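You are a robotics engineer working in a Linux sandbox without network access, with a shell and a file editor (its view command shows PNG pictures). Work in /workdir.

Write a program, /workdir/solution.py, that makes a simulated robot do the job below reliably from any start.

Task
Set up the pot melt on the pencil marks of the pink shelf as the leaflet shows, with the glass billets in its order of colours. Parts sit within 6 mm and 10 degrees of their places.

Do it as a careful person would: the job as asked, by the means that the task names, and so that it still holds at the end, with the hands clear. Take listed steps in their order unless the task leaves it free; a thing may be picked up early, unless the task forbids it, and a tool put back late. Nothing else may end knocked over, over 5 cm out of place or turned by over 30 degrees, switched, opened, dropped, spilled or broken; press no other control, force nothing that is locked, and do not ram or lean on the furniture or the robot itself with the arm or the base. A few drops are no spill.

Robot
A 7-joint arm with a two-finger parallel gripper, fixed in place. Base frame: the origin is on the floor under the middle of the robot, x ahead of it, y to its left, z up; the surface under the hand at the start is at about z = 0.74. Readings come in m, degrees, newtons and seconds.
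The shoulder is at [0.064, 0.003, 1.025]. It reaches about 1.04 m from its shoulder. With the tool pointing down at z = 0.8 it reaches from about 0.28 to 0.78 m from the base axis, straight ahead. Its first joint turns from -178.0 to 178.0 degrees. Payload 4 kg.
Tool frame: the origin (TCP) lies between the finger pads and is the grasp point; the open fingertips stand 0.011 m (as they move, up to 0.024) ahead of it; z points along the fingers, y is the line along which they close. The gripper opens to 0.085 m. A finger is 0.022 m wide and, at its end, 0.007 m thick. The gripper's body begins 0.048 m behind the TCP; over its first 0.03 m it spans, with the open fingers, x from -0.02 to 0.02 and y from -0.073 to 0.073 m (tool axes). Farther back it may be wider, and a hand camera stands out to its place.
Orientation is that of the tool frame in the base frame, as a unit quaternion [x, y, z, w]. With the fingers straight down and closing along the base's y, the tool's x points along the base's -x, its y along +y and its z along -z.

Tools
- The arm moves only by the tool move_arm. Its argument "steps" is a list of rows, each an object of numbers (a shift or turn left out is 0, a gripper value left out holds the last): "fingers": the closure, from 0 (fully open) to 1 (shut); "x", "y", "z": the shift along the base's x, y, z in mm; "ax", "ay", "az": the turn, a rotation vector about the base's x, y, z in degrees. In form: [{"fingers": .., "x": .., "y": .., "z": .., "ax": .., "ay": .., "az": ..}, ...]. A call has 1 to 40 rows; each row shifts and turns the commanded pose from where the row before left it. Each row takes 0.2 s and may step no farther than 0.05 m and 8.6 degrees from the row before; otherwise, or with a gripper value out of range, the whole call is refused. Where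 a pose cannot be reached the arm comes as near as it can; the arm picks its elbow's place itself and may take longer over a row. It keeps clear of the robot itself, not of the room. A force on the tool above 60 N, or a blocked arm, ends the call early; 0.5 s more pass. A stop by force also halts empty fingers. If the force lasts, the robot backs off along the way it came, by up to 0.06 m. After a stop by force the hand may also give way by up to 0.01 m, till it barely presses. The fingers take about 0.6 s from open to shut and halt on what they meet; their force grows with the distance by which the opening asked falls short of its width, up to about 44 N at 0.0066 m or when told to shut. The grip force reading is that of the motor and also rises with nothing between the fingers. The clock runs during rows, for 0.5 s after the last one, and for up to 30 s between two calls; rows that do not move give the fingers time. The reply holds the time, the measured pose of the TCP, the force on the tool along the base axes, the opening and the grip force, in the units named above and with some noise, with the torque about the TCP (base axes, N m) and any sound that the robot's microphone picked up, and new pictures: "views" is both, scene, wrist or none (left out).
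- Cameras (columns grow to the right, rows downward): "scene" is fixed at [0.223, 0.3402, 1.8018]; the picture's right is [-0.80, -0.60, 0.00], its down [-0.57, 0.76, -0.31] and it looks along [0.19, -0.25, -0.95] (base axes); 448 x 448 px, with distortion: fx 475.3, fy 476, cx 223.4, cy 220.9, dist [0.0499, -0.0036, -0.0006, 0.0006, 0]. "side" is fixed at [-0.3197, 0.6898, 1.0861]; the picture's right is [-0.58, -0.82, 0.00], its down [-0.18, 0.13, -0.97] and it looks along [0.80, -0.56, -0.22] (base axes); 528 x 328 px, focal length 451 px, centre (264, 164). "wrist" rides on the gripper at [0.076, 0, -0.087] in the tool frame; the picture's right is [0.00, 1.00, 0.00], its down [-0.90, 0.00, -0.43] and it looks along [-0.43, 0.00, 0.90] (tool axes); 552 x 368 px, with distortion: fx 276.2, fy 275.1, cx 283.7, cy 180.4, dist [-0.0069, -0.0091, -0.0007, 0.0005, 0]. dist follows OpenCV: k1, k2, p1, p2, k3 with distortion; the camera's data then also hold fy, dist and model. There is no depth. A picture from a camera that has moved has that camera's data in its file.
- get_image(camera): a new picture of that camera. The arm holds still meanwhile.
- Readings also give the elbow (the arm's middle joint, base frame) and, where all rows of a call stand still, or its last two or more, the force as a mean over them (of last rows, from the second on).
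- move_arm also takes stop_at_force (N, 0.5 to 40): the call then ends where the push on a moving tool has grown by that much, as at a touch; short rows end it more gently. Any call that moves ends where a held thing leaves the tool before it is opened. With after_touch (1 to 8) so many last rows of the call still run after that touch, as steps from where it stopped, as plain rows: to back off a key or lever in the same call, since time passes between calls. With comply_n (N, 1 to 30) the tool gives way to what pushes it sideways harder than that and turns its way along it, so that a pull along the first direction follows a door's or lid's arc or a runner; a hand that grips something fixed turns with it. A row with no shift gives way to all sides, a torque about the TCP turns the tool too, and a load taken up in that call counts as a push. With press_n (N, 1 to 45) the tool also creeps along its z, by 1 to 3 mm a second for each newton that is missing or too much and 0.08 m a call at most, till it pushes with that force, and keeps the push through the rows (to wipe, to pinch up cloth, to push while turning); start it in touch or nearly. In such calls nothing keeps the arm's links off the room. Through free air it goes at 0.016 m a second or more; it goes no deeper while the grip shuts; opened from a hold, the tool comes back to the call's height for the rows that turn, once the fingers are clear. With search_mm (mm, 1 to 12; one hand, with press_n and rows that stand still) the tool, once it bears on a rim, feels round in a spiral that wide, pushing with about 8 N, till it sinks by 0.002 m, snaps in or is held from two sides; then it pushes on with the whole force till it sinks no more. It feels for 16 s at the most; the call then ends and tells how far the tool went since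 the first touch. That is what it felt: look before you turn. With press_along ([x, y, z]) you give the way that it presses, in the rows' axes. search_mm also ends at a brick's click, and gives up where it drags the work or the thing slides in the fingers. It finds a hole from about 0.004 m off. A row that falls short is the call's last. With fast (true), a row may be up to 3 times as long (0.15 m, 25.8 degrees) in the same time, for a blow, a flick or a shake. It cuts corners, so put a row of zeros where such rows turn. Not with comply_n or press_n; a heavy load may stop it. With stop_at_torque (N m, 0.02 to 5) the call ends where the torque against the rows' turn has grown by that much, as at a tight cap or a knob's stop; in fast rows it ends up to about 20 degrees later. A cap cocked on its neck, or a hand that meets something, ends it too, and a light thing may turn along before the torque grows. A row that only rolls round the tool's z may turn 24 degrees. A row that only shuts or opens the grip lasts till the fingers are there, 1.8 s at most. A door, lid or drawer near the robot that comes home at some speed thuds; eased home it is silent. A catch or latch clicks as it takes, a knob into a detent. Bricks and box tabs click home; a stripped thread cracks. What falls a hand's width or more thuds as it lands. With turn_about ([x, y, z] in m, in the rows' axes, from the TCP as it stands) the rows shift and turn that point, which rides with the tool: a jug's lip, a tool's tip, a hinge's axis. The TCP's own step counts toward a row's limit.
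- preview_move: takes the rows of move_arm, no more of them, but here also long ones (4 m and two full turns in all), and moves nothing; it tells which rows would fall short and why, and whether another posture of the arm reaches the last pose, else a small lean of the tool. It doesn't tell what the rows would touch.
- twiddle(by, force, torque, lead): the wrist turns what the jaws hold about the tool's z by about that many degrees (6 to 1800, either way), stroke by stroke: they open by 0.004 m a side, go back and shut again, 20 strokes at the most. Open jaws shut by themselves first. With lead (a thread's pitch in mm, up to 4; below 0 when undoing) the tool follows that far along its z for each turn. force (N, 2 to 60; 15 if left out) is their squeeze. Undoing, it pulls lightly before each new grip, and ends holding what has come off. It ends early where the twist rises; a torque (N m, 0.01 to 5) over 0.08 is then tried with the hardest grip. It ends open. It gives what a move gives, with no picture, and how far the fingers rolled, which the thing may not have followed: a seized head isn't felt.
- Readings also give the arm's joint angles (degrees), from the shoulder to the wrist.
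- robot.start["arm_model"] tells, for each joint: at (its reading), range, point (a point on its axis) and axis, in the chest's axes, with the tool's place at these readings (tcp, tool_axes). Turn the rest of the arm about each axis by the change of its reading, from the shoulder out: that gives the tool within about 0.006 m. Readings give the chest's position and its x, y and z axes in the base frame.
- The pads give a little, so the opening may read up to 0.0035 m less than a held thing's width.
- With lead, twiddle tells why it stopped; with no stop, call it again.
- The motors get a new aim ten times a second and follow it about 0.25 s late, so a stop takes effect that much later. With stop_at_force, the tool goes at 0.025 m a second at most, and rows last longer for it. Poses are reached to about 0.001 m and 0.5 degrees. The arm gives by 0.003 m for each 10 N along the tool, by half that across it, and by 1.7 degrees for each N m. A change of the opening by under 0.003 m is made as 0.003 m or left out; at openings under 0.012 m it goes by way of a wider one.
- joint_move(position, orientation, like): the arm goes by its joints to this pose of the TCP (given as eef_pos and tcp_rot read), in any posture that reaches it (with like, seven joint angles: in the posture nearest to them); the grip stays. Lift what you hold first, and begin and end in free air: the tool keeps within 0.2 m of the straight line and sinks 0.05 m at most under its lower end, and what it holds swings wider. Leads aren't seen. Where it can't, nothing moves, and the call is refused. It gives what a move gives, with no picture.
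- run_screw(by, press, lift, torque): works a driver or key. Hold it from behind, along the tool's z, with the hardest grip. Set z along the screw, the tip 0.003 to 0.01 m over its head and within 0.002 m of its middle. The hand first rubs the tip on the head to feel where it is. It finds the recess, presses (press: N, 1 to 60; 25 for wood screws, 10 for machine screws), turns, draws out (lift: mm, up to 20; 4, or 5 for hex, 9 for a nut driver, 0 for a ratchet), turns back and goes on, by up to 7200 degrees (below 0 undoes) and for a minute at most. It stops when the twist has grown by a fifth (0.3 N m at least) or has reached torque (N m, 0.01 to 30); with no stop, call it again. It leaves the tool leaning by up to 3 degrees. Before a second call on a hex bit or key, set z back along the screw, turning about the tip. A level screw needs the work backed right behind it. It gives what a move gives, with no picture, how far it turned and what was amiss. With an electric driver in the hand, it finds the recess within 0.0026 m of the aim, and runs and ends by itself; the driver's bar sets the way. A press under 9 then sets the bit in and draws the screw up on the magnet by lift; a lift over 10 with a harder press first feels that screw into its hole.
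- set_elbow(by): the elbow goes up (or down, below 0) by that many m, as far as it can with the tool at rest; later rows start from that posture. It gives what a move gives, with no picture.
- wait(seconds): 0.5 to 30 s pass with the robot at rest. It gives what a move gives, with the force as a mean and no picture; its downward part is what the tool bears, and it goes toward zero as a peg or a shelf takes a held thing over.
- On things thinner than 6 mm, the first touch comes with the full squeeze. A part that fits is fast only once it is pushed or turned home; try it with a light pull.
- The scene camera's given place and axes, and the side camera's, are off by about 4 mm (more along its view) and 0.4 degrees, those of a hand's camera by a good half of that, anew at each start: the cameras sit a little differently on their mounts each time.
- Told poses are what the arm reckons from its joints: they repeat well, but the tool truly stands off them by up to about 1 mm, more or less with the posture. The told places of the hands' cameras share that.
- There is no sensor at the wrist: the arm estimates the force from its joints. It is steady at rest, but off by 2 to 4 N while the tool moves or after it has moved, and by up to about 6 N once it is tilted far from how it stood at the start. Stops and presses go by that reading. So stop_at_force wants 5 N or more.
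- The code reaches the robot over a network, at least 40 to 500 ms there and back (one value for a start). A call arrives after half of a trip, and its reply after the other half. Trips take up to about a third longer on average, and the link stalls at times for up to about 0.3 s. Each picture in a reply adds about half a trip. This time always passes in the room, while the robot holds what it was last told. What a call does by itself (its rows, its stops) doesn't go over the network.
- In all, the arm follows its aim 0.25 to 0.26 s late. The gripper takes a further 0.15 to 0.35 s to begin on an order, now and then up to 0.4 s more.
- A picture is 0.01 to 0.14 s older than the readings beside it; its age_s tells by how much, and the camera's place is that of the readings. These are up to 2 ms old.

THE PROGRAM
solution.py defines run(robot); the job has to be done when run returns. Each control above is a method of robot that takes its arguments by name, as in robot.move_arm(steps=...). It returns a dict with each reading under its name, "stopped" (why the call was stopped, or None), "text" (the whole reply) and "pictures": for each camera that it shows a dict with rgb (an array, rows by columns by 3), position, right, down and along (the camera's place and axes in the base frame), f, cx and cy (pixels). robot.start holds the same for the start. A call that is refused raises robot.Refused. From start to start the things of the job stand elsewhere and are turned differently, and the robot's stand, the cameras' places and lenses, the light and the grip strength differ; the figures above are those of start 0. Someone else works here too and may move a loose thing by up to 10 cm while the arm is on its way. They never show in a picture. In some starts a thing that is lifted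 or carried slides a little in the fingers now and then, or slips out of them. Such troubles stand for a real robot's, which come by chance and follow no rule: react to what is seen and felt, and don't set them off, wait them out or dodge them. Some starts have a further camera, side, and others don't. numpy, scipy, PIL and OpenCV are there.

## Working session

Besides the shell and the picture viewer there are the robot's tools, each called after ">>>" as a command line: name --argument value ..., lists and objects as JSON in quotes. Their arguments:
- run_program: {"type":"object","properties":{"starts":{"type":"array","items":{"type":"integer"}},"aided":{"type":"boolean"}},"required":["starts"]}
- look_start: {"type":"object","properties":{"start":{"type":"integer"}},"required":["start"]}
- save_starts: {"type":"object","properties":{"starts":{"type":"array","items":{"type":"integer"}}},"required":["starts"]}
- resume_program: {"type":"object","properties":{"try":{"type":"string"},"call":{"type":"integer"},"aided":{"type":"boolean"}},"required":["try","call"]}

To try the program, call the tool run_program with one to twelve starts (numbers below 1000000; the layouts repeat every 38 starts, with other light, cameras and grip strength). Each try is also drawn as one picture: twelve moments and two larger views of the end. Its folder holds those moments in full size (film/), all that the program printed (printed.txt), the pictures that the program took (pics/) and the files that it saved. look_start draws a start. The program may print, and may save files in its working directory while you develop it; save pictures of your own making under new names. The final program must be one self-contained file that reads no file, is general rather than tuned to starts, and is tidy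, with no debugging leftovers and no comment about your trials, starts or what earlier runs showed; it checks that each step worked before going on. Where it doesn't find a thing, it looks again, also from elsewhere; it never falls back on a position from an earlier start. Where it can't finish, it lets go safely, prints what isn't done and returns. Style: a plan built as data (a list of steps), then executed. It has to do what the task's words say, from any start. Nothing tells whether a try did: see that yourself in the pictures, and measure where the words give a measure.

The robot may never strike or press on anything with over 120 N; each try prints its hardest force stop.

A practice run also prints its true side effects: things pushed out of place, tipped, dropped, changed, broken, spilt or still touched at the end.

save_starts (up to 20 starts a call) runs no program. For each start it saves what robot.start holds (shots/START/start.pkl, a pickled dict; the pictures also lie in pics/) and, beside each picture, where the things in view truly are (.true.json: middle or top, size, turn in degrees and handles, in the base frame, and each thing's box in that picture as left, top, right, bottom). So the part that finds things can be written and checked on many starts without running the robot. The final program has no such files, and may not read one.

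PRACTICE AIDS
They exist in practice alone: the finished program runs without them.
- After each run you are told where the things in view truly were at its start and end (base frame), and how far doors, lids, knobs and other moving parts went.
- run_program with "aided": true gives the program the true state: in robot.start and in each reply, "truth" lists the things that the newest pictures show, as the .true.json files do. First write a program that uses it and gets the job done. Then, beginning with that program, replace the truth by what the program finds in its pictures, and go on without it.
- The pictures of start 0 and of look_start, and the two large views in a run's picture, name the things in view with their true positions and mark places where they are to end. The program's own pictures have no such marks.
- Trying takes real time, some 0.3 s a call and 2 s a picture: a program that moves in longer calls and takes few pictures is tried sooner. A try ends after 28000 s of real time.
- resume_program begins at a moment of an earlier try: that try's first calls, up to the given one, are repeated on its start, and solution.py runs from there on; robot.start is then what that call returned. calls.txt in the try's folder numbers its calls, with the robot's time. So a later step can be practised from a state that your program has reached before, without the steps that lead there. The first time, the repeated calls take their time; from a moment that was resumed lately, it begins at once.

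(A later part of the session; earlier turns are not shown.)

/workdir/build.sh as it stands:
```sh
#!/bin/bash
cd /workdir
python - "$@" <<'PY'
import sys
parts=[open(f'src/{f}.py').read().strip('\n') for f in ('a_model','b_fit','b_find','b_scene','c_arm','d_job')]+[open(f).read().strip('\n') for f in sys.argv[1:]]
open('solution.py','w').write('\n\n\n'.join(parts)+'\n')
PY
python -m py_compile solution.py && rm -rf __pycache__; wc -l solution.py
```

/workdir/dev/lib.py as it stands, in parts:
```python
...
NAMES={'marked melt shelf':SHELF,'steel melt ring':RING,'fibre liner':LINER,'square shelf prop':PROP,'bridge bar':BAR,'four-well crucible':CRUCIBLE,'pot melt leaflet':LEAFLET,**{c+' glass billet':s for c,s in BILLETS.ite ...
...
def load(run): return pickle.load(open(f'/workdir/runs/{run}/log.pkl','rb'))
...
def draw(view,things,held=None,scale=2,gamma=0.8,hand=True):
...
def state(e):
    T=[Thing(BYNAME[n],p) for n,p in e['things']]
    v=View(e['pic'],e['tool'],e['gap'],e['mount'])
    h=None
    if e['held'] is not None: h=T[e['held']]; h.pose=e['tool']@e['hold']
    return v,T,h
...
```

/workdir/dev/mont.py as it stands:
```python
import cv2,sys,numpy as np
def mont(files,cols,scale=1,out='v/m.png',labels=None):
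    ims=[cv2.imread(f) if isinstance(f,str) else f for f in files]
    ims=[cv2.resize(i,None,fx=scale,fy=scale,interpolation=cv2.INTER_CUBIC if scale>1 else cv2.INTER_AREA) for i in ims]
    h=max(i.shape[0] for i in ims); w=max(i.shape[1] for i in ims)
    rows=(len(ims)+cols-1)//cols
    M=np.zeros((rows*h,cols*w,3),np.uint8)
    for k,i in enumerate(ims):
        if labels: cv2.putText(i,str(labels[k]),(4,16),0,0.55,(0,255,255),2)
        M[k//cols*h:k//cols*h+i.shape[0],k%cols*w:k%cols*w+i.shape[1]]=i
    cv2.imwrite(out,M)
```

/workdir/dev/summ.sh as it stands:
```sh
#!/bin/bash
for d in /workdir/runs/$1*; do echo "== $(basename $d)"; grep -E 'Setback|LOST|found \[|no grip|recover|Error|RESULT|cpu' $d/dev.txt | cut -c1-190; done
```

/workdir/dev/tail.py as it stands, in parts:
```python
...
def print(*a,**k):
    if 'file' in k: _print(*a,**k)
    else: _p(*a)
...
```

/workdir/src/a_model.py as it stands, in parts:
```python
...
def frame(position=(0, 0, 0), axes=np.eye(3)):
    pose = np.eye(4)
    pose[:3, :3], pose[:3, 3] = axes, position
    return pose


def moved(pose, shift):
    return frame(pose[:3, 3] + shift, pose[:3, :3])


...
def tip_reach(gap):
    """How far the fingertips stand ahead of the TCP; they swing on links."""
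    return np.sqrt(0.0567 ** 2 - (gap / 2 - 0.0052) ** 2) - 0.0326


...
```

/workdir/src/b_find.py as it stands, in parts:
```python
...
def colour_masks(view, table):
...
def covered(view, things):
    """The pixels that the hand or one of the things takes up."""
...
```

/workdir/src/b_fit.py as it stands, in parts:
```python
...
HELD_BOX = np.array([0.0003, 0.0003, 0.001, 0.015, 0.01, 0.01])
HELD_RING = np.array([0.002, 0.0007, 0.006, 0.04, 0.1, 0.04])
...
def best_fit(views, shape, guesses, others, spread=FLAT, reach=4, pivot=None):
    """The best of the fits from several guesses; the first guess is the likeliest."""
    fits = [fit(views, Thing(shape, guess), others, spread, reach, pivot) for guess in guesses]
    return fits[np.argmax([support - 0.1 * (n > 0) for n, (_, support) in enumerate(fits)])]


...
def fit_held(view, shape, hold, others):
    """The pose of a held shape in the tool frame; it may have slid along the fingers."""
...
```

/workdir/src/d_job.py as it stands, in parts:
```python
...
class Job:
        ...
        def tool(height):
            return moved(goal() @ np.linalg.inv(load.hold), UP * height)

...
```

```bash
cd /workdir/dev; (timeout 550 python t20.py 0 > /tmp/t20_0.txt 2>&1 &  timeout 550 python t20.py 1 > /tmp/t20_1.txt 2>&1; wait); cat /tmp/t20_0.txt /tmp/t20_1.txt
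```

```text
0 ['0', '0', '0', '1', '0', '0', '0', '0', '0', '0', '0', '1', '0'] 2
2 ['0', '0', '2', '0', '0', '0', '0', '1', '1', '0', '0', '0', '3'] 2
4 ['0', '0', '0', '0', '0', '0', '0', '1', '0', '0', '0', '0', '0'] 3
6 ['0', '0', '0', '0', '0', '0', '0', '0', '0', '0', '0', '0', '0'] 2
8 ['0', '0', '0', '1', '0', '0', '0', '0', '1', '0', '1', '0', '0'] 2
10 ['0', '0', '0', '0', '0', '1', '0', '0', '0', '0', '2', '0', '0'] 2
12 ['0', '0', '0', '0', '0', '0', '0', '0', '0', '1', '0', '0', '0'] 3
14 ['0', '0', '0', '0', '0', '0', '0', '0', '2s', '0', '0', '1', '0'] 2
16 ['0', '0', '0', '0', '0', '0', '1', '0', '0', '0', '0', '0', '0'] 2
18 ['0', '0', '1', '0', '0', '0', '0', '0', '0', '0', '0', '0', '0'] 2
20 ['0', '0', '0', '0', '2', '0', '0', '0', '0', '0', '1', '0', '0'] 2
22 ['0', '0', '0', '0', '0', '0', '0', '0', '0', '0', '0', '0', '0'] 2
24 ['0', '0', '0', '0', '0', '2', '0', '0', '0', '0', '0', '0', '1'] 2
26 ['0', '0', '1', '0', '0', '0', '0', '0', '0', '0', '0', '2', '1'] 2
28 ['0', '0', '0', '0', '0', '0', '0', '0', '0', '0', '0', '0', '0'] 2
30 ['0', '0', '0', '0', '0', '0', '0', '0', '0', '1', '0', '0', '0'] 2
32 ['0', '0', '0', '0', '0', '0', '0', '2', '0', '0', '0', '0', '0'] 2
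34 ['0', '0', '1', '0', '0', '0', '0', '0', '1', '0', '0', '0', '0'] 2
36 ['0', '0', '0', '0', '1', '0', '0', '2s', '0', '0', '0', '0', '0'] 2
1 ['0', '0', '0', '0', '2', '0', '0', '0', '0', '0', '0', '0', '0'] 2
3 ['0', '0', '0', '0', '1', '0', '2', '1', '0', '0', '0', '0', '0'] 2
5 ['0', '0', '0', '0', '0', '2', '2', '4s', '0', '0', '0', '0', '0'] 2
7 ['0', '0', '0', '0', '0', '0', '0', '0', '0', '0', '0', '0', '0'] 2
9 ['0', '0', '0', '0', '0', '0', '0', '0', '0', '0', '0', '0', '0'] 3
11 ['0', '0', '0', '0', '0', '0', '0', '1', '0', '0', '0', '0', '0'] 2
13 ['0', '0', '0', '0', '0', '0', '0', '0', '0', '0', '0', '0', '0'] 2
15 ['0', '0', '0/n', '0', '0', '0', '0', '0', '1', '0', '2', '0', '0'] 2
17 ['0', '0', '0', '0', '2', '2', '0', '1', '0', '0', '0', '0', '0'] 2
19 ['0', '0', '0', '0', '0', '1', '0', '1', '0', '0', '0', '0', '0'] 2
21 ['0', '0', '0', '0', '0', '0', '3', '2', '0', '0', '0', '0', '0'] 3
23 ['0', '0', '0', '0', '0', '0', '0', '0', '5s', '0', '0', '0', '0'] 2
25 ['0', '0', '1', '1', '0', '0', '0', '0', '0', '0', '0', '0', '0'] 2
27 ['0', '0', '0', '0', '0', '0', '0', '1', '0', '0', '0', '0', '0'] 3
29 ['0', '0', '0', '0', '0', '0', '0', '1', '2', '1', '0', '0', '0'] 2
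31 ['0', '0', '0', '0', '0', '0', '0', '0', '0', '0', '0', '0', '0'] 2
33 ['0', '0', '0', '0', '0', '0', '0', '0', '0', '0', '0', '0', '0'] 2
35 ['0', '0', '0', '0', '0', '1', '0', '2', '0', '0', '0', '0', '0'] 3
37 ['0', '0', '0', '0', '0', '0', '2', '0', '0', '0', '0', '0', '0'] 2
```

```bash
cd /workdir; ./build.sh dev/tail.py
```

```text
1509 solution.py
```

>>> run_program --starts '[137,150,157,166]' --aided true

```text
start 137: the program ran to its end; ended at 488 s after 320 calls; force stops 0; side effects: none; picture: runs/014_start137/film.png
truly, at the start (base frame, m): marked melt shelf middle [0.443, -0.007, 0.747], turned -88.0 degrees; steel melt ring middle [0.483, 0.232, 0.752], turned -72.0 degrees; fibre liner middle [0.35, -0.217, 0.759], turned -89.0 degrees; square shelf prop middle [0.566, 0.382, 0.765], turned 87.0 degrees; square shelf prop middle [0.491, 0.375, 0.765], turned 120.0 degrees; square shelf prop middle [0.61, -0.275, 0.765], turned -118.0 degrees; square shelf prop middle [0.541, -0.239, 0.765], turned 103.0 degrees; bridge bar middle [0.635, -0.043, 0.746], turned -179.0 degrees; bridge bar middle [0.314, 0.241, 0.746], turned -13.0 degrees; four-well crucible middle [0.758, -0.305, 0.755], turned 57.0 degrees; teal glass billet middle [0.605, -0.198, 0.764], turned 87.0 degrees; white glass billet middle [0.484, -0.275, 0.764], turned -42.0 degrees; red glass billet middle [0.503, -0.353, 0.764], turned -22.0 degrees; yellow glass billet middle [0.402, -0.313, 0.764], turned -29.0 degrees
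truly, at the end (base frame, m): marked melt shelf middle [0.443, -0.007, 0.747], turned -88.0 degrees; steel melt ring middle [0.444, -0.008, 0.766], turned -160.0 degrees; fibre liner middle [0.444, -0.007, 0.773], turned -97.0 degrees; square shelf prop middle [0.525, -0.063, 0.779], turned 92.0 degrees; square shelf prop middle [0.52, 0.057, 0.779], turned 3.0 degrees; square shelf prop middle [0.37, -0.07, 0.779], turned -88.0 degrees; square shelf prop middle [0.365, 0.05, 0.779], turned -177.0 degrees; bridge bar middle [0.441, 0.054, 0.81], turned 92.0 degrees; bridge bar middle [0.446, -0.067, 0.81], turned -88.0 degrees; four-well crucible middle [0.445, -0.007, 0.831], turned 92.0 degrees; teal glass billet middle [0.443, 0.034, 0.847], turned 92.0 degrees; white glass billet middle [0.444, 0.007, 0.847], turned -87.0 degrees; red glass billet middle [0.445, -0.022, 0.847], turned -87.0 degrees; yellow glass billet middle [0.447, -0.049, 0.847], turned 2.0 degrees; pot melt leaflet middle [0.796, 0.01, 0.873], turned -95.0 degrees
RESULT undone []

start 150: the program ran to its end; ended at 581 s after 315 calls; force stops 0; side effects: none; picture: runs/014_start150/film.png
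truly, at the start (base frame, m): marked melt shelf middle [0.413, 0.431, 0.747], turned -42.0 degrees; steel melt ring middle [0.189, 0.496, 0.752], turned 134.0 degrees; fibre liner middle [0.489, 0.18, 0.759], turned -35.0 degrees; square shelf prop middle [0.182, 0.751, 0.765], turned -153.0 degrees; square shelf prop middle [0.115, 0.639, 0.765], turned -125.0 degrees; square shelf prop middle [0.749, 0.108, 0.765], turned 47.0 degrees; square shelf prop middle [0.721, 0.223, 0.765], turned -34.0 degrees; bridge bar middle [0.245, 0.636, 0.746], turned 30.0 degrees; bridge bar middle [0.334, 0.688, 0.746], turned 69.0 degrees; four-well crucible middle [0.602, 0.262, 0.755], turned 143.0 degrees; teal glass billet middle [0.697, 0.083, 0.764], turned 73.0 degrees; white glass billet middle [0.638, 0.111, 0.764], turned 148.0 degrees; red glass billet middle [0.615, 0.402, 0.764], turned -40.0 degrees; yellow glass billet middle [0.507, 0.557, 0.764], turned -52.0 degrees
truly, at the end (base frame, m): marked melt shelf middle [0.413, 0.431, 0.747], turned -42.0 degrees; steel melt ring middle [0.413, 0.432, 0.766], turned 92.0 degrees; fibre liner middle [0.413, 0.432, 0.773], turned -76.0 degrees; square shelf prop middle [0.421, 0.532, 0.779], turned 139.0 degrees; square shelf prop middle [0.316, 0.414, 0.779], turned 138.0 degrees; square shelf prop middle [0.511, 0.45, 0.779], turned 138.0 degrees; square shelf prop middle [0.406, 0.335, 0.779], turned 49.0 degrees; bridge bar middle [0.368, 0.471, 0.81], turned -42.0 degrees; bridge bar middle [0.459, 0.391, 0.81], turned -42.0 degrees; four-well crucible middle [0.413, 0.432, 0.831], turned 138.0 degrees; teal glass billet middle [0.383, 0.46, 0.847], turned 48.0 degrees; white glass billet middle [0.403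, 0.441, 0.847], turned 139.0 degrees; red glass billet middle [0.424, 0.424, 0.847], turned -41.0 degrees; yellow glass billet middle [0.445, 0.404, 0.847], turned 49.0 degrees; pot melt leaflet middle [0.579, 0.672, 0.873], turned -45.0 degrees
RESULT undone []

start 157: the program ran to its end; ended at 593 s after 306 calls; force stops 0; side effects: none; picture: runs/014_start157/film.png
truly, at the start (base frame, m): marked melt shelf middle [0.364, 0.506, 0.747], turned -45.0 degrees; steel melt ring middle [0.115, 0.593, 0.752], turned -48.0 degrees; fibre liner middle [0.564, 0.337, 0.759], turned -56.0 degrees; square shelf prop middle [0.31, 0.35, 0.765], turned -111.0 degrees; square shelf prop middle [0.208, 0.643, 0.765], turned -16.0 degrees; square shelf prop middle [0.462, 0.187, 0.765], turned -176.0 degrees; square shelf prop middle [0.663, 0.571, 0.765], turned 79.0 degrees; bridge bar middle [0.205, 0.737, 0.746], turned 46.0 degrees; bridge bar middle [0.305, 0.771, 0.746], turned -142.0 degrees; four-well crucible middle [0.707, 0.218, 0.755], turned 8.0 degrees; teal glass billet middle [0.602, 0.096, 0.764], turned -27.0 degrees; white glass billet middle [0.437, 0.302, 0.764], turned -53.0 degrees; red glass billet middle [0.527, 0.468, 0.764], turned -54.0 degrees; yellow glass billet middle [0.542, 0.53, 0.764], turned -78.0 degrees
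truly, at the end (base frame, m): marked melt shelf middle [0.364, 0.506, 0.747], turned -45.0 degrees; steel melt ring middle [0.363, 0.507, 0.766], turned 68.0 degrees; fibre liner middle [0.362, 0.508, 0.773], turned -17.0 degrees; square shelf prop middle [0.267, 0.494, 0.779], turned -46.0 degrees; square shelf prop middle [0.378, 0.605, 0.779], turned -136.0 degrees; square shelf prop middle [0.352, 0.409, 0.779], turned 135.0 degrees; square shelf prop middle [0.462, 0.518, 0.779], turned 135.0 degrees; bridge bar middle [0.321, 0.549, 0.81], turned -45.0 degrees; bridge bar middle [0.407, 0.464, 0.81], turned 135.0 degrees; four-well crucible middle [0.363, 0.506, 0.831], turned 135.0 degrees; teal glass billet middle [0.333, 0.537, 0.847], turned 135.0 degrees; white glass billet middle [0.353, 0.516, 0.847], turned -45.0 degrees; red glass billet middle [0.373, 0.496, 0.847], turned -45.0 degrees; yellow glass billet middle [0.393, 0.478, 0.847], turned 45.0 degrees; pot melt leaflet middle [0.475, 0.805, 0.873], turned -45.0 degrees
RESULT undone []

start 166: the program ran to its end; ended at 662 s after 358 calls; force stops 0; side effects: none; picture: runs/014_start166/film.png
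truly, at the start (base frame, m): marked melt shelf middle [0.462, 0.345, 0.747], turned -46.0 degrees; steel melt ring middle [0.24, 0.468, 0.752], turned -31.0 degrees; fibre liner middle [0.572, 0.055, 0.759], turned -68.0 degrees; square shelf prop middle [0.175, 0.377, 0.765], turned 137.0 degrees; square shelf prop middle [0.175, 0.595, 0.765], turned -150.0 degrees; square shelf prop middle [0.694, 0.109, 0.765], turned -125.0 degrees; square shelf prop middle [0.648, -0.037, 0.765], turned 65.0 degrees; bridge bar middle [0.333, 0.553, 0.746], turned 50.0 degrees; bridge bar middle [0.488, 0.552, 0.746], turned -136.0 degrees; four-well crucible middle [0.78, 0.206, 0.755], turned 113.0 degrees; teal glass billet middle [0.617, 0.228, 0.764], turned -45.0 degrees; white glass billet middle [0.824, 0.061, 0.764], turned -37.0 degrees; red glass billet middle [0.512, 0.171, 0.764], turned -61.0 degrees; yellow glass billet middle [0.767, 0.102, 0.764], turned 107.0 degrees
truly, at the end (base frame, m): marked melt shelf middle [0.462, 0.345, 0.747], turned -46.0 degrees; steel melt ring middle [0.462, 0.345, 0.766], turned -77.0 degrees; fibre liner middle [0.462, 0.345, 0.773], turned 84.0 degrees; square shelf prop middle [0.364, 0.336, 0.779], turned 44.0 degrees; square shelf prop middle [0.477, 0.442, 0.779], turned -137.0 degrees; square shelf prop middle [0.447, 0.249, 0.779], turned -47.0 degrees; square shelf prop middle [0.56, 0.356, 0.779], turned 134.0 degrees; bridge bar middle [0.504, 0.301, 0.81], turned -46.0 degrees; bridge bar middle [0.421, 0.389, 0.81], turned 133.0 degrees; four-well crucible middle [0.462, 0.345, 0.831], turned 134.0 degrees; teal glass billet middle [0.432, 0.376, 0.847], turned -46.0 degrees; white glass billet middle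 [0.453, 0.356, 0.847], turned -46.0 degrees; red glass billet middle [0.473, 0.335, 0.847], turned -47.0 degrees; yellow glass billet middle [0.492, 0.315, 0.847], turned 43.0 degrees; pot melt leaflet middle [0.651, 0.581, 0.873], turned -46.0 degrees
RESULT undone []
```

```bash
cd /workdir; dev/summ.sh 014; cd dev; python judge.py 014; cat ../runs/014_start137/dev.txt | cut -c1-170 | tail -50
```

```text
== 014_start137
[255]   LOST bridge bar [635.5, -41.9, 746.0] pic 37 track err [-19.5, -44.9, 0.0] tilt 0
[255] Setback: the bridge bar or a thing next to it is not where it was
[272]   found [('bridge bar', 'err [0.7, 1.3, 0.0] tilt 0')] missing [] pic 39
[488] RESULT undone []
[488] cpu 35 pics 70
== 014_start150
[580] RESULT undone []
[580] cpu 31 pics 65
== 014_start157
[592] RESULT undone []
[592] cpu 32 pics 64
== 014_start166
[268] Setback: the prop would not go into its place
[268]    recover: gap 0.0253 tool [477.9, 442.6, 840.2] origin [174.9, 595.5, 765.0]
[288]   LOST prop [174.9, 595.8, 786.8] pic 33 recover err [1.9, -1.2, 6.8] tilt 27
[316]   found [('prop', 'err [0.0, 0.6, 0.5] tilt 90')] missing [] pic 37
[662] RESULT undone []
[662] cpu 36 pics 76
art137 n=15 worst 2.9 mm (square shelf prop) 1 deg (white glass billet)
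art150 n=15 worst 2.9 mm (square shelf prop) 1 deg (yellow glass billet)
art157 n=15 worst 2.8 mm (fibre liner) 1 deg (square shelf prop)
art166 n=15 worst 2.0 mm (square shelf prop) 1 deg (yellow glass billet)
[217]    down [-0.1, 1.0, 0.2] [-0.1, -0.5, 2.1] stop
[220]    result [1.2, 0.8, -0.0] 1.0 err [0.4, 1.3, -0.0] tilt 0
[220] pick prop cost 0.0 gap 0.043 lean [0.0, 0.0, -42.0] pic 32
[233]    gripped 0.025 err [-1.2, 1.1, 0.0] tilt 0
[237]    inhand [-0.1, -0.4, 0.8] [0.2, -0.2, -0.3] err [-0.4, 0.8, -1.1] tilt 0 pic 34
[246]    down [-0.0, -0.2, -0.7] [-1.4, -0.1, 2.7] stop
[249]    result [0.3, 0.3, 0.0] 0.9 err [-0.5, 0.8, 0.0] tilt 0
[249] pick bridge bar cost 0.0 gap 0.038 lean [0.0, 0.0, 96.0] pic 36
[255]   LOST bridge bar [635.5, -41.9, 746.0] pic 37 track err [-19.5, -44.9, 0.0] tilt 0
[255] Setback: the bridge bar or a thing next to it is not where it was
[265] inspect pic 38
[272]   found [('bridge bar', 'err [0.7, 1.3, 0.0] tilt 0')] missing [] pic 39
[272] pick bridge bar cost 0.0 gap 0.038 lean [0.0, 0.0, 91.0] pic 40
[284]    gripped 0.0199 err [0.5, 0.6, 0.0] tilt 0
[288]    inhand [-0.0, -0.4, 0.2] [-0.3, -0.5, 0.0] err [0.8, 0.6, -0.9] tilt 0 pic 42
[298]    down [-0.4, 0.3, -0.4] [-0.7, 0.7, 2.1] stop
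[300]    result [-1.2, 0.1, 0.0] 0.7 err [-1.0, 0.3, 0.0] tilt 0
[300] pick bridge bar cost 0.4 gap 0.038 lean [-4.0, -3.0, 34.0] pic 44
[313]    gripped 0.0199 err [-0.6, 1.2, 0.0] tilt 0
[316]    inhand [-0.0, -0.7, -0.4] [-0.4, -0.2, 0.1] err [1.6, 0.8, 0.3] tilt 0 pic 46
[325]    down [0.5, -0.0, 0.6] [-0.3, 0.5, 2.4] stop
[328]    result [-0.8, -0.3, 0.0] 0.2 err [-0.5, 0.9, 0.0] tilt 0
[328] pick crucible cost 5.0 gap 0.056 lean [10.0, -2.0, -99.0] pic 48
[342]    gripped 0.0378 err [0.2, 1.2, 0.0] tilt 0
[346]    inhand [0.0, 0.2, -2.7] [0.2, 0.1, -0.0] err [-0.3, 0.8, 0.2] tilt 1 pic 50
[355]    down [0.4, -0.5, -0.3] [0.2, -0.3, -1.2] stop
[358]    result [1.1, -0.5, 0.0] 0.2 err [0.8, 0.8, 0.0] tilt 0
[358] pick yellow billet cost 0.0 gap 0.036 lean [0.0, 0.0, 12.0] pic 52
[372]    gripped 0.0179 err [-0.8, 1.6, 0.0] tilt 0
[374]    inhand [-0.0, 0.1, 3.6] [-0.1, -0.2, 0.0] err [-1.6, 0.2, -3.3] tilt 1 pic 54
[384]    down [-0.8, -0.4, -3.7] [-1.0, 0.4, 2.9] stop
[387]    result [2.0, 0.2, 0.0] 1.5 err [1.1, 1.0, 0.1] tilt 0
[387] pick red billet cost 0.0 gap 0.036 lean [0.0, 0.0, 17.0] pic 56
[400]    gripped 0.0179 err [-0.5, 0.6, 0.0] tilt 0
[405]    inhand [-0.2, -0.3, 3.2] [0.5, -0.4, -0.1] err [0.1, 1.9, -3.2] tilt 0 pic 58
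[417]    down [-0.5, 0.4, -3.2] [0.4, 0.4, 3.2] stop
[420]    result [-0.7, -0.9, -0.0] 1.0 err [-0.2, 1.4, 0.0] tilt 0
[420] pick white billet cost 0.0 gap 0.036 lean [0.0, 0.0, -12.0] pic 60
[431]    gripped 0.0179 err [0.4, 0.5, 0.0] tilt 0
[436]    inhand [-0.2, -0.0, 0.3] [0.1, -0.6, -0.0] err [0.0, 0.4, 0.1] tilt 0 pic 62
[448]    down [0.4, -0.5, -0.2] [-0.5, -0.1, 3.0] stop
[450]    result [0.3, 0.0, 0.0] 1.3 err [0.4, 1.1, -0.0] tilt 0
[450] pick teal billet cost 0.0 gap 0.036 lean [0.0, 0.0, -73.0] pic 64
[463]    gripped 0.0179 err [0.8, 2.3, 0.0] tilt 0
[466]    inhand [0.2, -0.2, 2.4] [0.4, -0.1, -0.1] err [-0.1, 2.0, -2.7] tilt 0 pic 66
[478]    down [0.4, 0.2, -2.3] [-2.0, -1.4, 2.6] stop
[482]    result [0.5, -0.7, -0.0] 1.2 err [0.7, 1.7, -0.0] tilt 0
[482] inspect pic 68
[488] RESULT undone []
[488] cpu 35 pics 70
```

View /workdir/runs/014_start137/film.png

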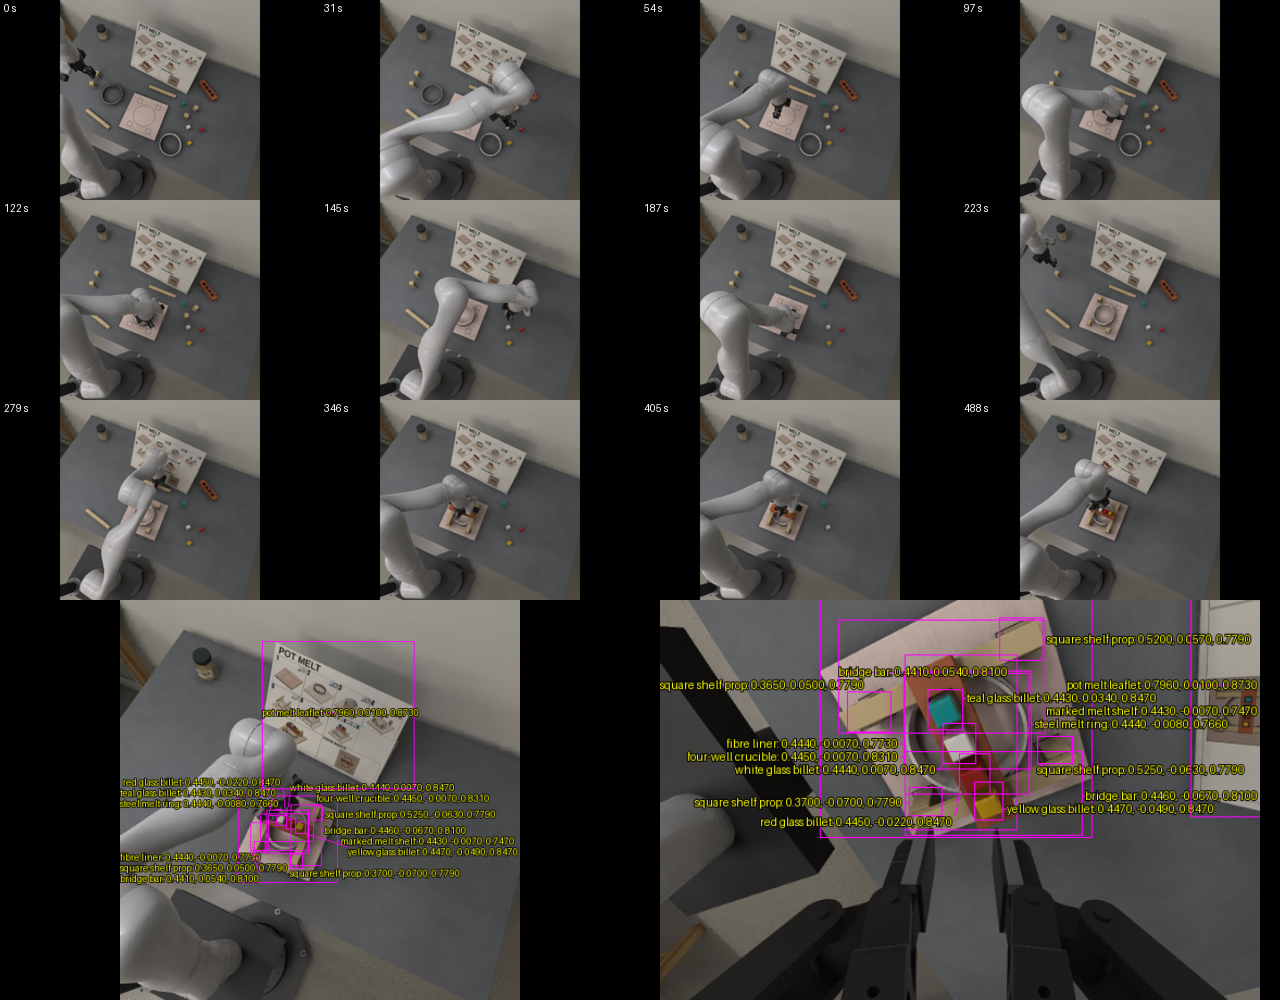

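```bash
cd /workdir; grep -n -B10 -A16 'would not go' runs/014_start166/dev.txt | cut -c1-190; cat dev/lib.py
```

```text
19-[193]    result [0.6, 0.7, -0.0] 1.6 err [0.7, -0.3, -0.0] tilt 0
20-[193] pick prop cost 0.0 gap 0.043 lean [0.0, 0.0, -46.0] pic 24
21-[212]    gripped 0.0249 err [-0.0, 0.5, 0.0] tilt 0
22-[216]    inhand [-0.0, 0.0, 1.0] [-0.3, -0.1, 0.1] err [0.2, -0.3, 1.6] tilt 0 pic 26
23-[228]    down [-0.1, 0.1, 1.4] [0.4, 0.6, 3.0] stop
24-[231]    result [-0.0, 0.8, -0.0] 0.1 err [0.7, -0.3, -0.0] tilt 0
25-[231] pick prop cost 0.0 gap 0.043 lean [0.0, 0.0, 43.0] pic 28
26-[248]    gripped 0.0253 err [-0.1, 0.5, 0.0] tilt 0
27-[252]    inhand [-0.0, 0.1, 6.6] [-0.1, -0.1, -0.0] err [-1.1, -1.5, 19.6] tilt 27 pic 30
28-[260]    inhand [-0.1, 0.1, 0.3] [-0.1, -0.2, 0.0] err [-1.5, -1.1, 19.5] tilt 27 pic 31
29:[268] Setback: the prop would not go into its place
30-[268]    recover: gap 0.0253 tool [477.9, 442.6, 840.2] origin [174.9, 595.5, 765.0]
31-[273]    inhand [0.0, 0.2, 0.4] [-0.3, -0.1, 0.1] err [1.0, -1.6, 18.6] tilt 27 pic 32
32-[281]    inhand [-0.0, 0.1, 0.2] [-0.1, -0.0, 0.1] err [2.2, -1.7, 18.7] tilt 27 pic 33
33-[288]   LOST prop [174.9, 595.8, 786.8] pic 33 recover err [1.9, -1.2, 6.8] tilt 27
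34-[296] inspect pic 34
35-[316]   found [('prop', 'err [0.0, 0.6, 0.5] tilt 90')] missing [] pic 37
36-[316] pick prop cost 2.5 gap 0.043 lean [22.0, 20.0, -138.0] pic 38
37-[337]    gripped 0.0249 err [0.0, 0.4, 0.5] tilt 90
38-[342]    inhand [-0.4, -0.1, -1.4] [0.2, 0.7, 0.2] err [-0.1, 1.0, 1.3] tilt 0 pic 40
39-[354]    down [0.2, -0.3, 1.5] [2.1, -0.8, 0.1] stop
40-[358]    result [-1.2, 0.7, 0.0] 0.8 err [-0.8, 1.0, 0.0] tilt 0
41-[358] pick prop cost 0.0 gap 0.043 lean [0.0, 0.0, -23.0] pic 42
42-[376]    gripped 0.0253 err [-0.1, 0.3, 0.0] tilt 0
43-[380]    inhand [0.1, 0.0, -0.1] [-0.1, 0.6, 0.0] err [-0.8, -0.6, 0.2] tilt 0 pic 44
44-[392]    down [-0.3, 0.1, 0.1] [0.2, 2.3, -0.9] stop
45-[396]    result [0.1, 0.7, 0.0] 0.6 err [0.0, -0.1, 0.0] tilt 0
import sys,pickle,glob,time; sys.path.insert(0,'/workdir/dev')
import numpy as np
np.set_printoptions(precision=2,suppress=True,linewidth=170)
import os
for f in ('a_model','b_fit','b_find','b_scene','c_arm'):
    if os.path.exists(f'/workdir/src/{f}.py'): exec(compile(open(f'/workdir/src/{f}.py').read(),f,'exec'))
from mont import mont
NAMES={'marked melt shelf':SHELF,'steel melt ring':RING,'fibre liner':LINER,'square shelf prop':PROP,'bridge bar':BAR,'four-well crucible':CRUCIBLE,'pot melt leaflet':LEAFLET,**{c+' glass billet':s for c,s in BILLETS.items()}}
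def true_things(truth):
    out=[]
    for t in truth:
        if t['name'] not in NAMES: continue
        s=NAMES[t['name']]; R=turn(UP*t['yaw']*DEG)
        c=np.array(t['centre'])
        if s is LEAFLET:
            R=R@turn((np.pi/2-LEAFLET_LEAN,0,0)); c=c+R[:,2]*0.0145; c[2]=TABLE_Z+half_height(s,frame(axes=R))
        if s is RING and abs(c[2]-0.752)<0.0011: c[2]=0.7525
        if s is RING and abs(c[2]-0.766)<0.0011: c[2]=0.7665
        th=Thing(s,frame(c,R)); th.tilt=t['tilt']; out.append(th)
    return out
def load(run): return pickle.load(open(f'/workdir/runs/{run}/log.pkl','rb'))
RUNS=['007_start0']+sorted(os.path.basename(d) for d in glob.glob('/workdir/runs/008_*'))
def mount_of(L):
    views=[View(e['pic'],e['tool'],e['gap'],np.eye(4)) for e in L if e['tag'] in ('cal','survey2')]
    sh=[t for t in true_things([e for e in L if e['tag']=='cal'][0]['truth']) if t.shape is SHELF][0]
    m,sup=calibrate(views,sh); return m,sh,sup
def draw(view,things,held=None,scale=2,gamma=0.8,hand=True):
    im=(255*(np.clip(view.image[...,::-1],0,255)/255.)**gamma).astype(np.uint8)
    im=cv2.resize(im,None,fx=scale,fy=scale,interpolation=cv2.INTER_CUBIC)
    if hand:
        for c in cv2.findContours(view.hand,cv2.RETR_LIST,cv2.CHAIN_APPROX_NONE)[0]:
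            cv2.polylines(im,[(c*scale).astype(np.int32)],True,(255,0,255),1)
    for t in things:
        m=match(view,t,[o for o in things if o is not t],2,t is held)
        for p,o,w in zip(view.project(m.points),m.offset,m.weight):
            cv2.circle(im,tuple(np.rint((p+0.5)*scale-0.5).astype(int)),1,(0,0,255) if w==0 else (0,255,0) if abs(o)<1 else (0,255,255),-1)
    return im
exec(compile(open('/workdir/src/d_job.py').read(),'d_job','exec'))
BYNAME={s.name:s for s in PARTS+[SHELF,LEAFLET]}
def state(e):
    T=[Thing(BYNAME[n],p) for n,p in e['things']]
    v=View(e['pic'],e['tool'],e['gap'],e['mount'])
    h=None
    if e['held'] is not None: h=T[e['held']]; h.pose=e['tool']@e['hold']
    return v,T,h
class _R: pass
def fake_job(e):
    r=_R(); r.start=pickle.load(open('/workdir/shots/0/start.pkl','rb')); j=Job(r)
    v,T,h=state(e); j.scene.things=T; j.scene.table=e['table']; j.mount=e['mount']
    j.shelf=j.scene.all(SHELF)[0]; j.right=j.scene.all(LEAFLET)[0].pose[:3,0]; j.plan=build_plan(['teal','white','red','yellow']); j.pending()
    j.spots=[t.pose for t in T if t.shape in PARTS]
    return j,v,h
```

```bash
cd /workdir/dev; cat mont.py; cat > t40.py <<'E'
from lib import *
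L=load('014_start166')
ims=[]
for k in (26,30,31,33):
    v,T,h=state(L[k])
    im=draw(v,[h],h,scale=2,hand=False)
    ims.append(im[300:736,330:830])
cv2.imwrite('/workdir/v/t40.png',np.vstack([np.hstack(ims[:2]),np.hstack(ims[2:])]))
E
python t40.py; grep -n -A12 -E '^ *1(0[0-9]|1[0-9]|2[0-9]) ' ../runs/014_start166/calls.txt | head -5; sed -n '1,3p' ../runs/014_start166/calls.txt | cut -c1-200
```

```text
import cv2,sys,numpy as np
def mont(files,cols,scale=1,out='v/m.png',labels=None):
    ims=[cv2.imread(f) if isinstance(f,str) else f for f in files]
    ims=[cv2.resize(i,None,fx=scale,fy=scale,interpolation=cv2.INTER_CUBIC if scale>1 else cv2.INTER_AREA) for i in ims]
    h=max(i.shape[0] for i in ims); w=max(i.shape[1] for i in ims)
    rows=(len(ims)+cols-1)//cols
    M=np.zeros((rows*h,cols*w,3),np.uint8)
    for k,i in enumerate(ims):
        if labels: cv2.putText(i,str(labels[k]),(4,16),0,0.55,(0,255,255),2)
        M[k//cols*h:k//cols*h+i.shape[0],k%cols*w:k%cols*w+i.shape[1]]=i
    cv2.imwrite(out,M)
100:100 215.7 s move_arm
101:101 216.1 s get_image
102:102 217.7 s move_arm
103:103 219.0 s move_arm
104:104 220.4 s move_arm
1 1.9 s move_arm
2 8.2 s joint_move
3 10.1 s move_arm
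```

View /workdir/v/t40.png

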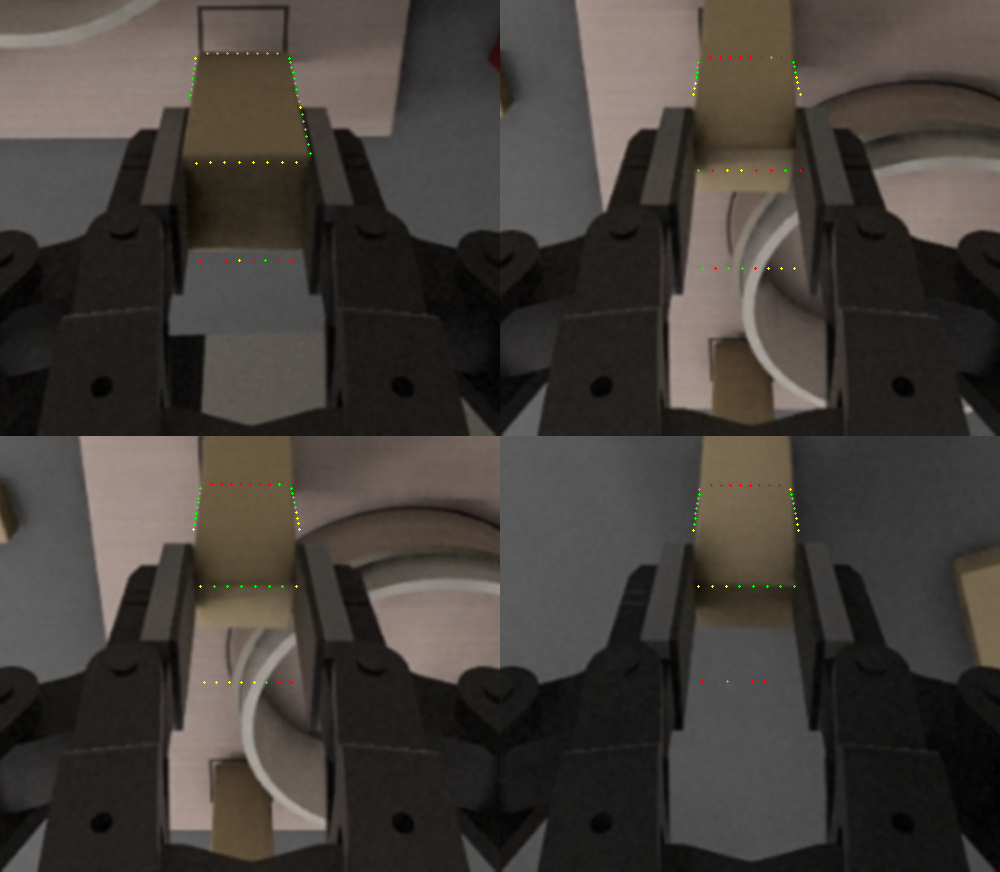

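```bash
cd /workdir/dev; cat > t41.py <<'E'
from lib import *
import collections
rows=[]
for run in sorted(glob.glob('/workdir/runs/01[0-4]_*')):
    name=os.path.basename(run)
    try: L=load(name)
    except Exception: continue
    for k,e in enumerate(L):
        if e['held'] is None or e['tag']!='set_down' or e['gap']<0.0015: continue
        v,T,h=state(e)
        c=[t for t in e['truth'] if NAMES.get(t['name']) is h.shape]
        if not c: continue
        t=min(c,key=lambda t:np.linalg.norm(t['centre']-h.pose[:3,3]))
        rows.append(dict(run=name,k=k,e=e,t=t))
pickle.dump(rows,open('/tmp/held.pkl','wb'))
print(len(rows))
S=collections.defaultdict(list)
for r in rows:
    v,T,h=state(r['e']); shape=h.shape; hold=r['e']['hold']; others=[t for t in T if t is not h]
    pinch = v.tool @ frame((0, 0, tip_reach(v.gap) - shape.grip_depth / 2))
    spread = HELD_RING if shape.wall else HELD_BOX
    guesses = [v.tool @ moved(hold, (0, 0, slide)) for slide in np.arange(0, shape.grip_depth, 0.003)]
    pose, support = best_fit([v], shape, guesses, others, spread, 4, pinch)
    if support<=0.4: pose=v.tool@hold
    err=(pose[:3,3]-r['t']['centre'])*1000
    slid=((v.tool@hold)[:3,3]-r['t']['centre'])*1000
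    S[shape.name.split()[-1]].append(support)
    tl=r['t']['tilt']; tl=min(tl%90,90-tl%90)
    if np.linalg.norm(err)>6 or support<0.5 or (tl>5 and not shape.wall): print(r['run'],r['k'],shape.name,'sup %.2f'%support,'err',err.round(1),'slid',slid.round(0),'tilt',r['t']['tilt'])
for n,s in S.items(): print(n,len(s),np.percentile(s,[0,2,10,50,90]).round(2))
E
time python t41.py
```

```text
616
010_start105 25 prop sup 0.77 err [ 0.6 -0.1 26.8] slid [ 0.  0. 25.] tilt 12
010_start105 26 prop sup 0.73 err [ 0.8 -0.2 27.4] slid [ 1. -0. 27.] tilt 13
010_start105 27 prop sup 0.72 err [ 0.   0.9 27.5] slid [ 0.  1. 27.] tilt 12
010_start105 28 prop sup 0.77 err [-0.3  0.2 27.5] slid [-0.  0. 28.] tilt 12
010_start108 56 white billet sup 0.79 err [-1.6  1.3  0.3] slid [-2.  1.  0.] tilt 6
010_start108 116 red billet sup 0.82 err [ 0.9 -0.9  0.4] slid [ 1. -1.  1.] tilt 7
010_start108 117 red billet sup 0.79 err [ 1.2 -1.  -0.3] slid [ 1. -1. -0.] tilt 7
010_start108 123 yellow billet sup 0.72 err [ 0.  -0.8  1.1] slid [ 0. -1.  0.] tilt 6
010_start110 48 bridge bar sup 0.46 err [ 0.5  1.  -0.9] slid [1. 0. 0.] tilt 0
011_start115 62 teal billet sup 0.73 err [  0.2   0.6 -17.1] slid [-1.  1.  0.] tilt 0
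011_start120 36 prop sup 0.54 err [ -0.1   0.5 -27.4] slid [-0. -0. -0.] tilt 0
011_start122 42 bridge bar sup 0.48 err [ 0.7  0.5 -2. ] slid [ 1.  0. -0.] tilt 0
012_start130 12 steel ring sup 0.47 err [-2.1  0.3  0.3] slid [-1.  0.  1.] tilt 1
013_start141 36 bridge bar sup 0.48 err [-0.2  0.5 -1.6] slid [-0.  1. -0.] tilt 0
014_start166 30 prop sup 0.60 err [-1.1 -1.5 19.6] slid [-1. -1. 26.] tilt 27
014_start166 31 prop sup 0.58 err [-1.5 -1.1 19.5] slid [-1. -1. 20.] tilt 27
014_start166 32 prop sup 0.53 err [ 1.  -1.6 18.6] slid [ 1. -2. 19.] tilt 27
014_start166 33 prop sup 0.52 err [ 2.2 -1.7 18.7] slid [ 2. -2. 19.] tilt 27
ring 46 [0.47 0.87 0.93 0.96 0.99]
liner 55 [0.59 0.81 0.84 0.93 0.97]
prop 191 [0.5  0.53 0.68 0.84 0.96]
bar 90 [0.46 0.48 0.77 0.93 0.97]
crucible 45 [0.69 0.76 0.85 0.91 0.96]
billet 189 [0.55 0.62 0.71 0.86 0.98]
real	1m20.575s
user	1m14.983s
sys	0m3.253s
```

```bash
cd /workdir/dev; cat > t42.py <<'E'
from lib import *
rows=pickle.load(open('/tmp/held.pkl','rb'))
ims=[]
for run,k in (('010_start105',25),('011_start115',62),('011_start120',36),('014_start166',30)):
    r=[r for r in rows if r['run']==run and r['k']==k][0]
    v,T,h=state(r['e']); shape=h.shape; hold=r['e']['hold']; others=[t for t in T if t is not h]
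    h.pose=v.tool@fit_held(v,shape,hold,others)
    im=draw(v,[h],h,scale=2,hand=False)[200:736,380:780]
    m=colour_masks(v,r['e']['table'])[shape.colour]
    mm=cv2.resize(np.dstack([m*255,v.hand*120,covered(v,others)*120]).astype(np.uint8),None,fx=2,fy=2,interpolation=0)[200:736,380:780]
    ims.append(np.vstack([im,mm]))
cv2.imwrite('/workdir/v/t42.png',np.hstack(ims))
E
python t42.py
```

```text
(no output)
```

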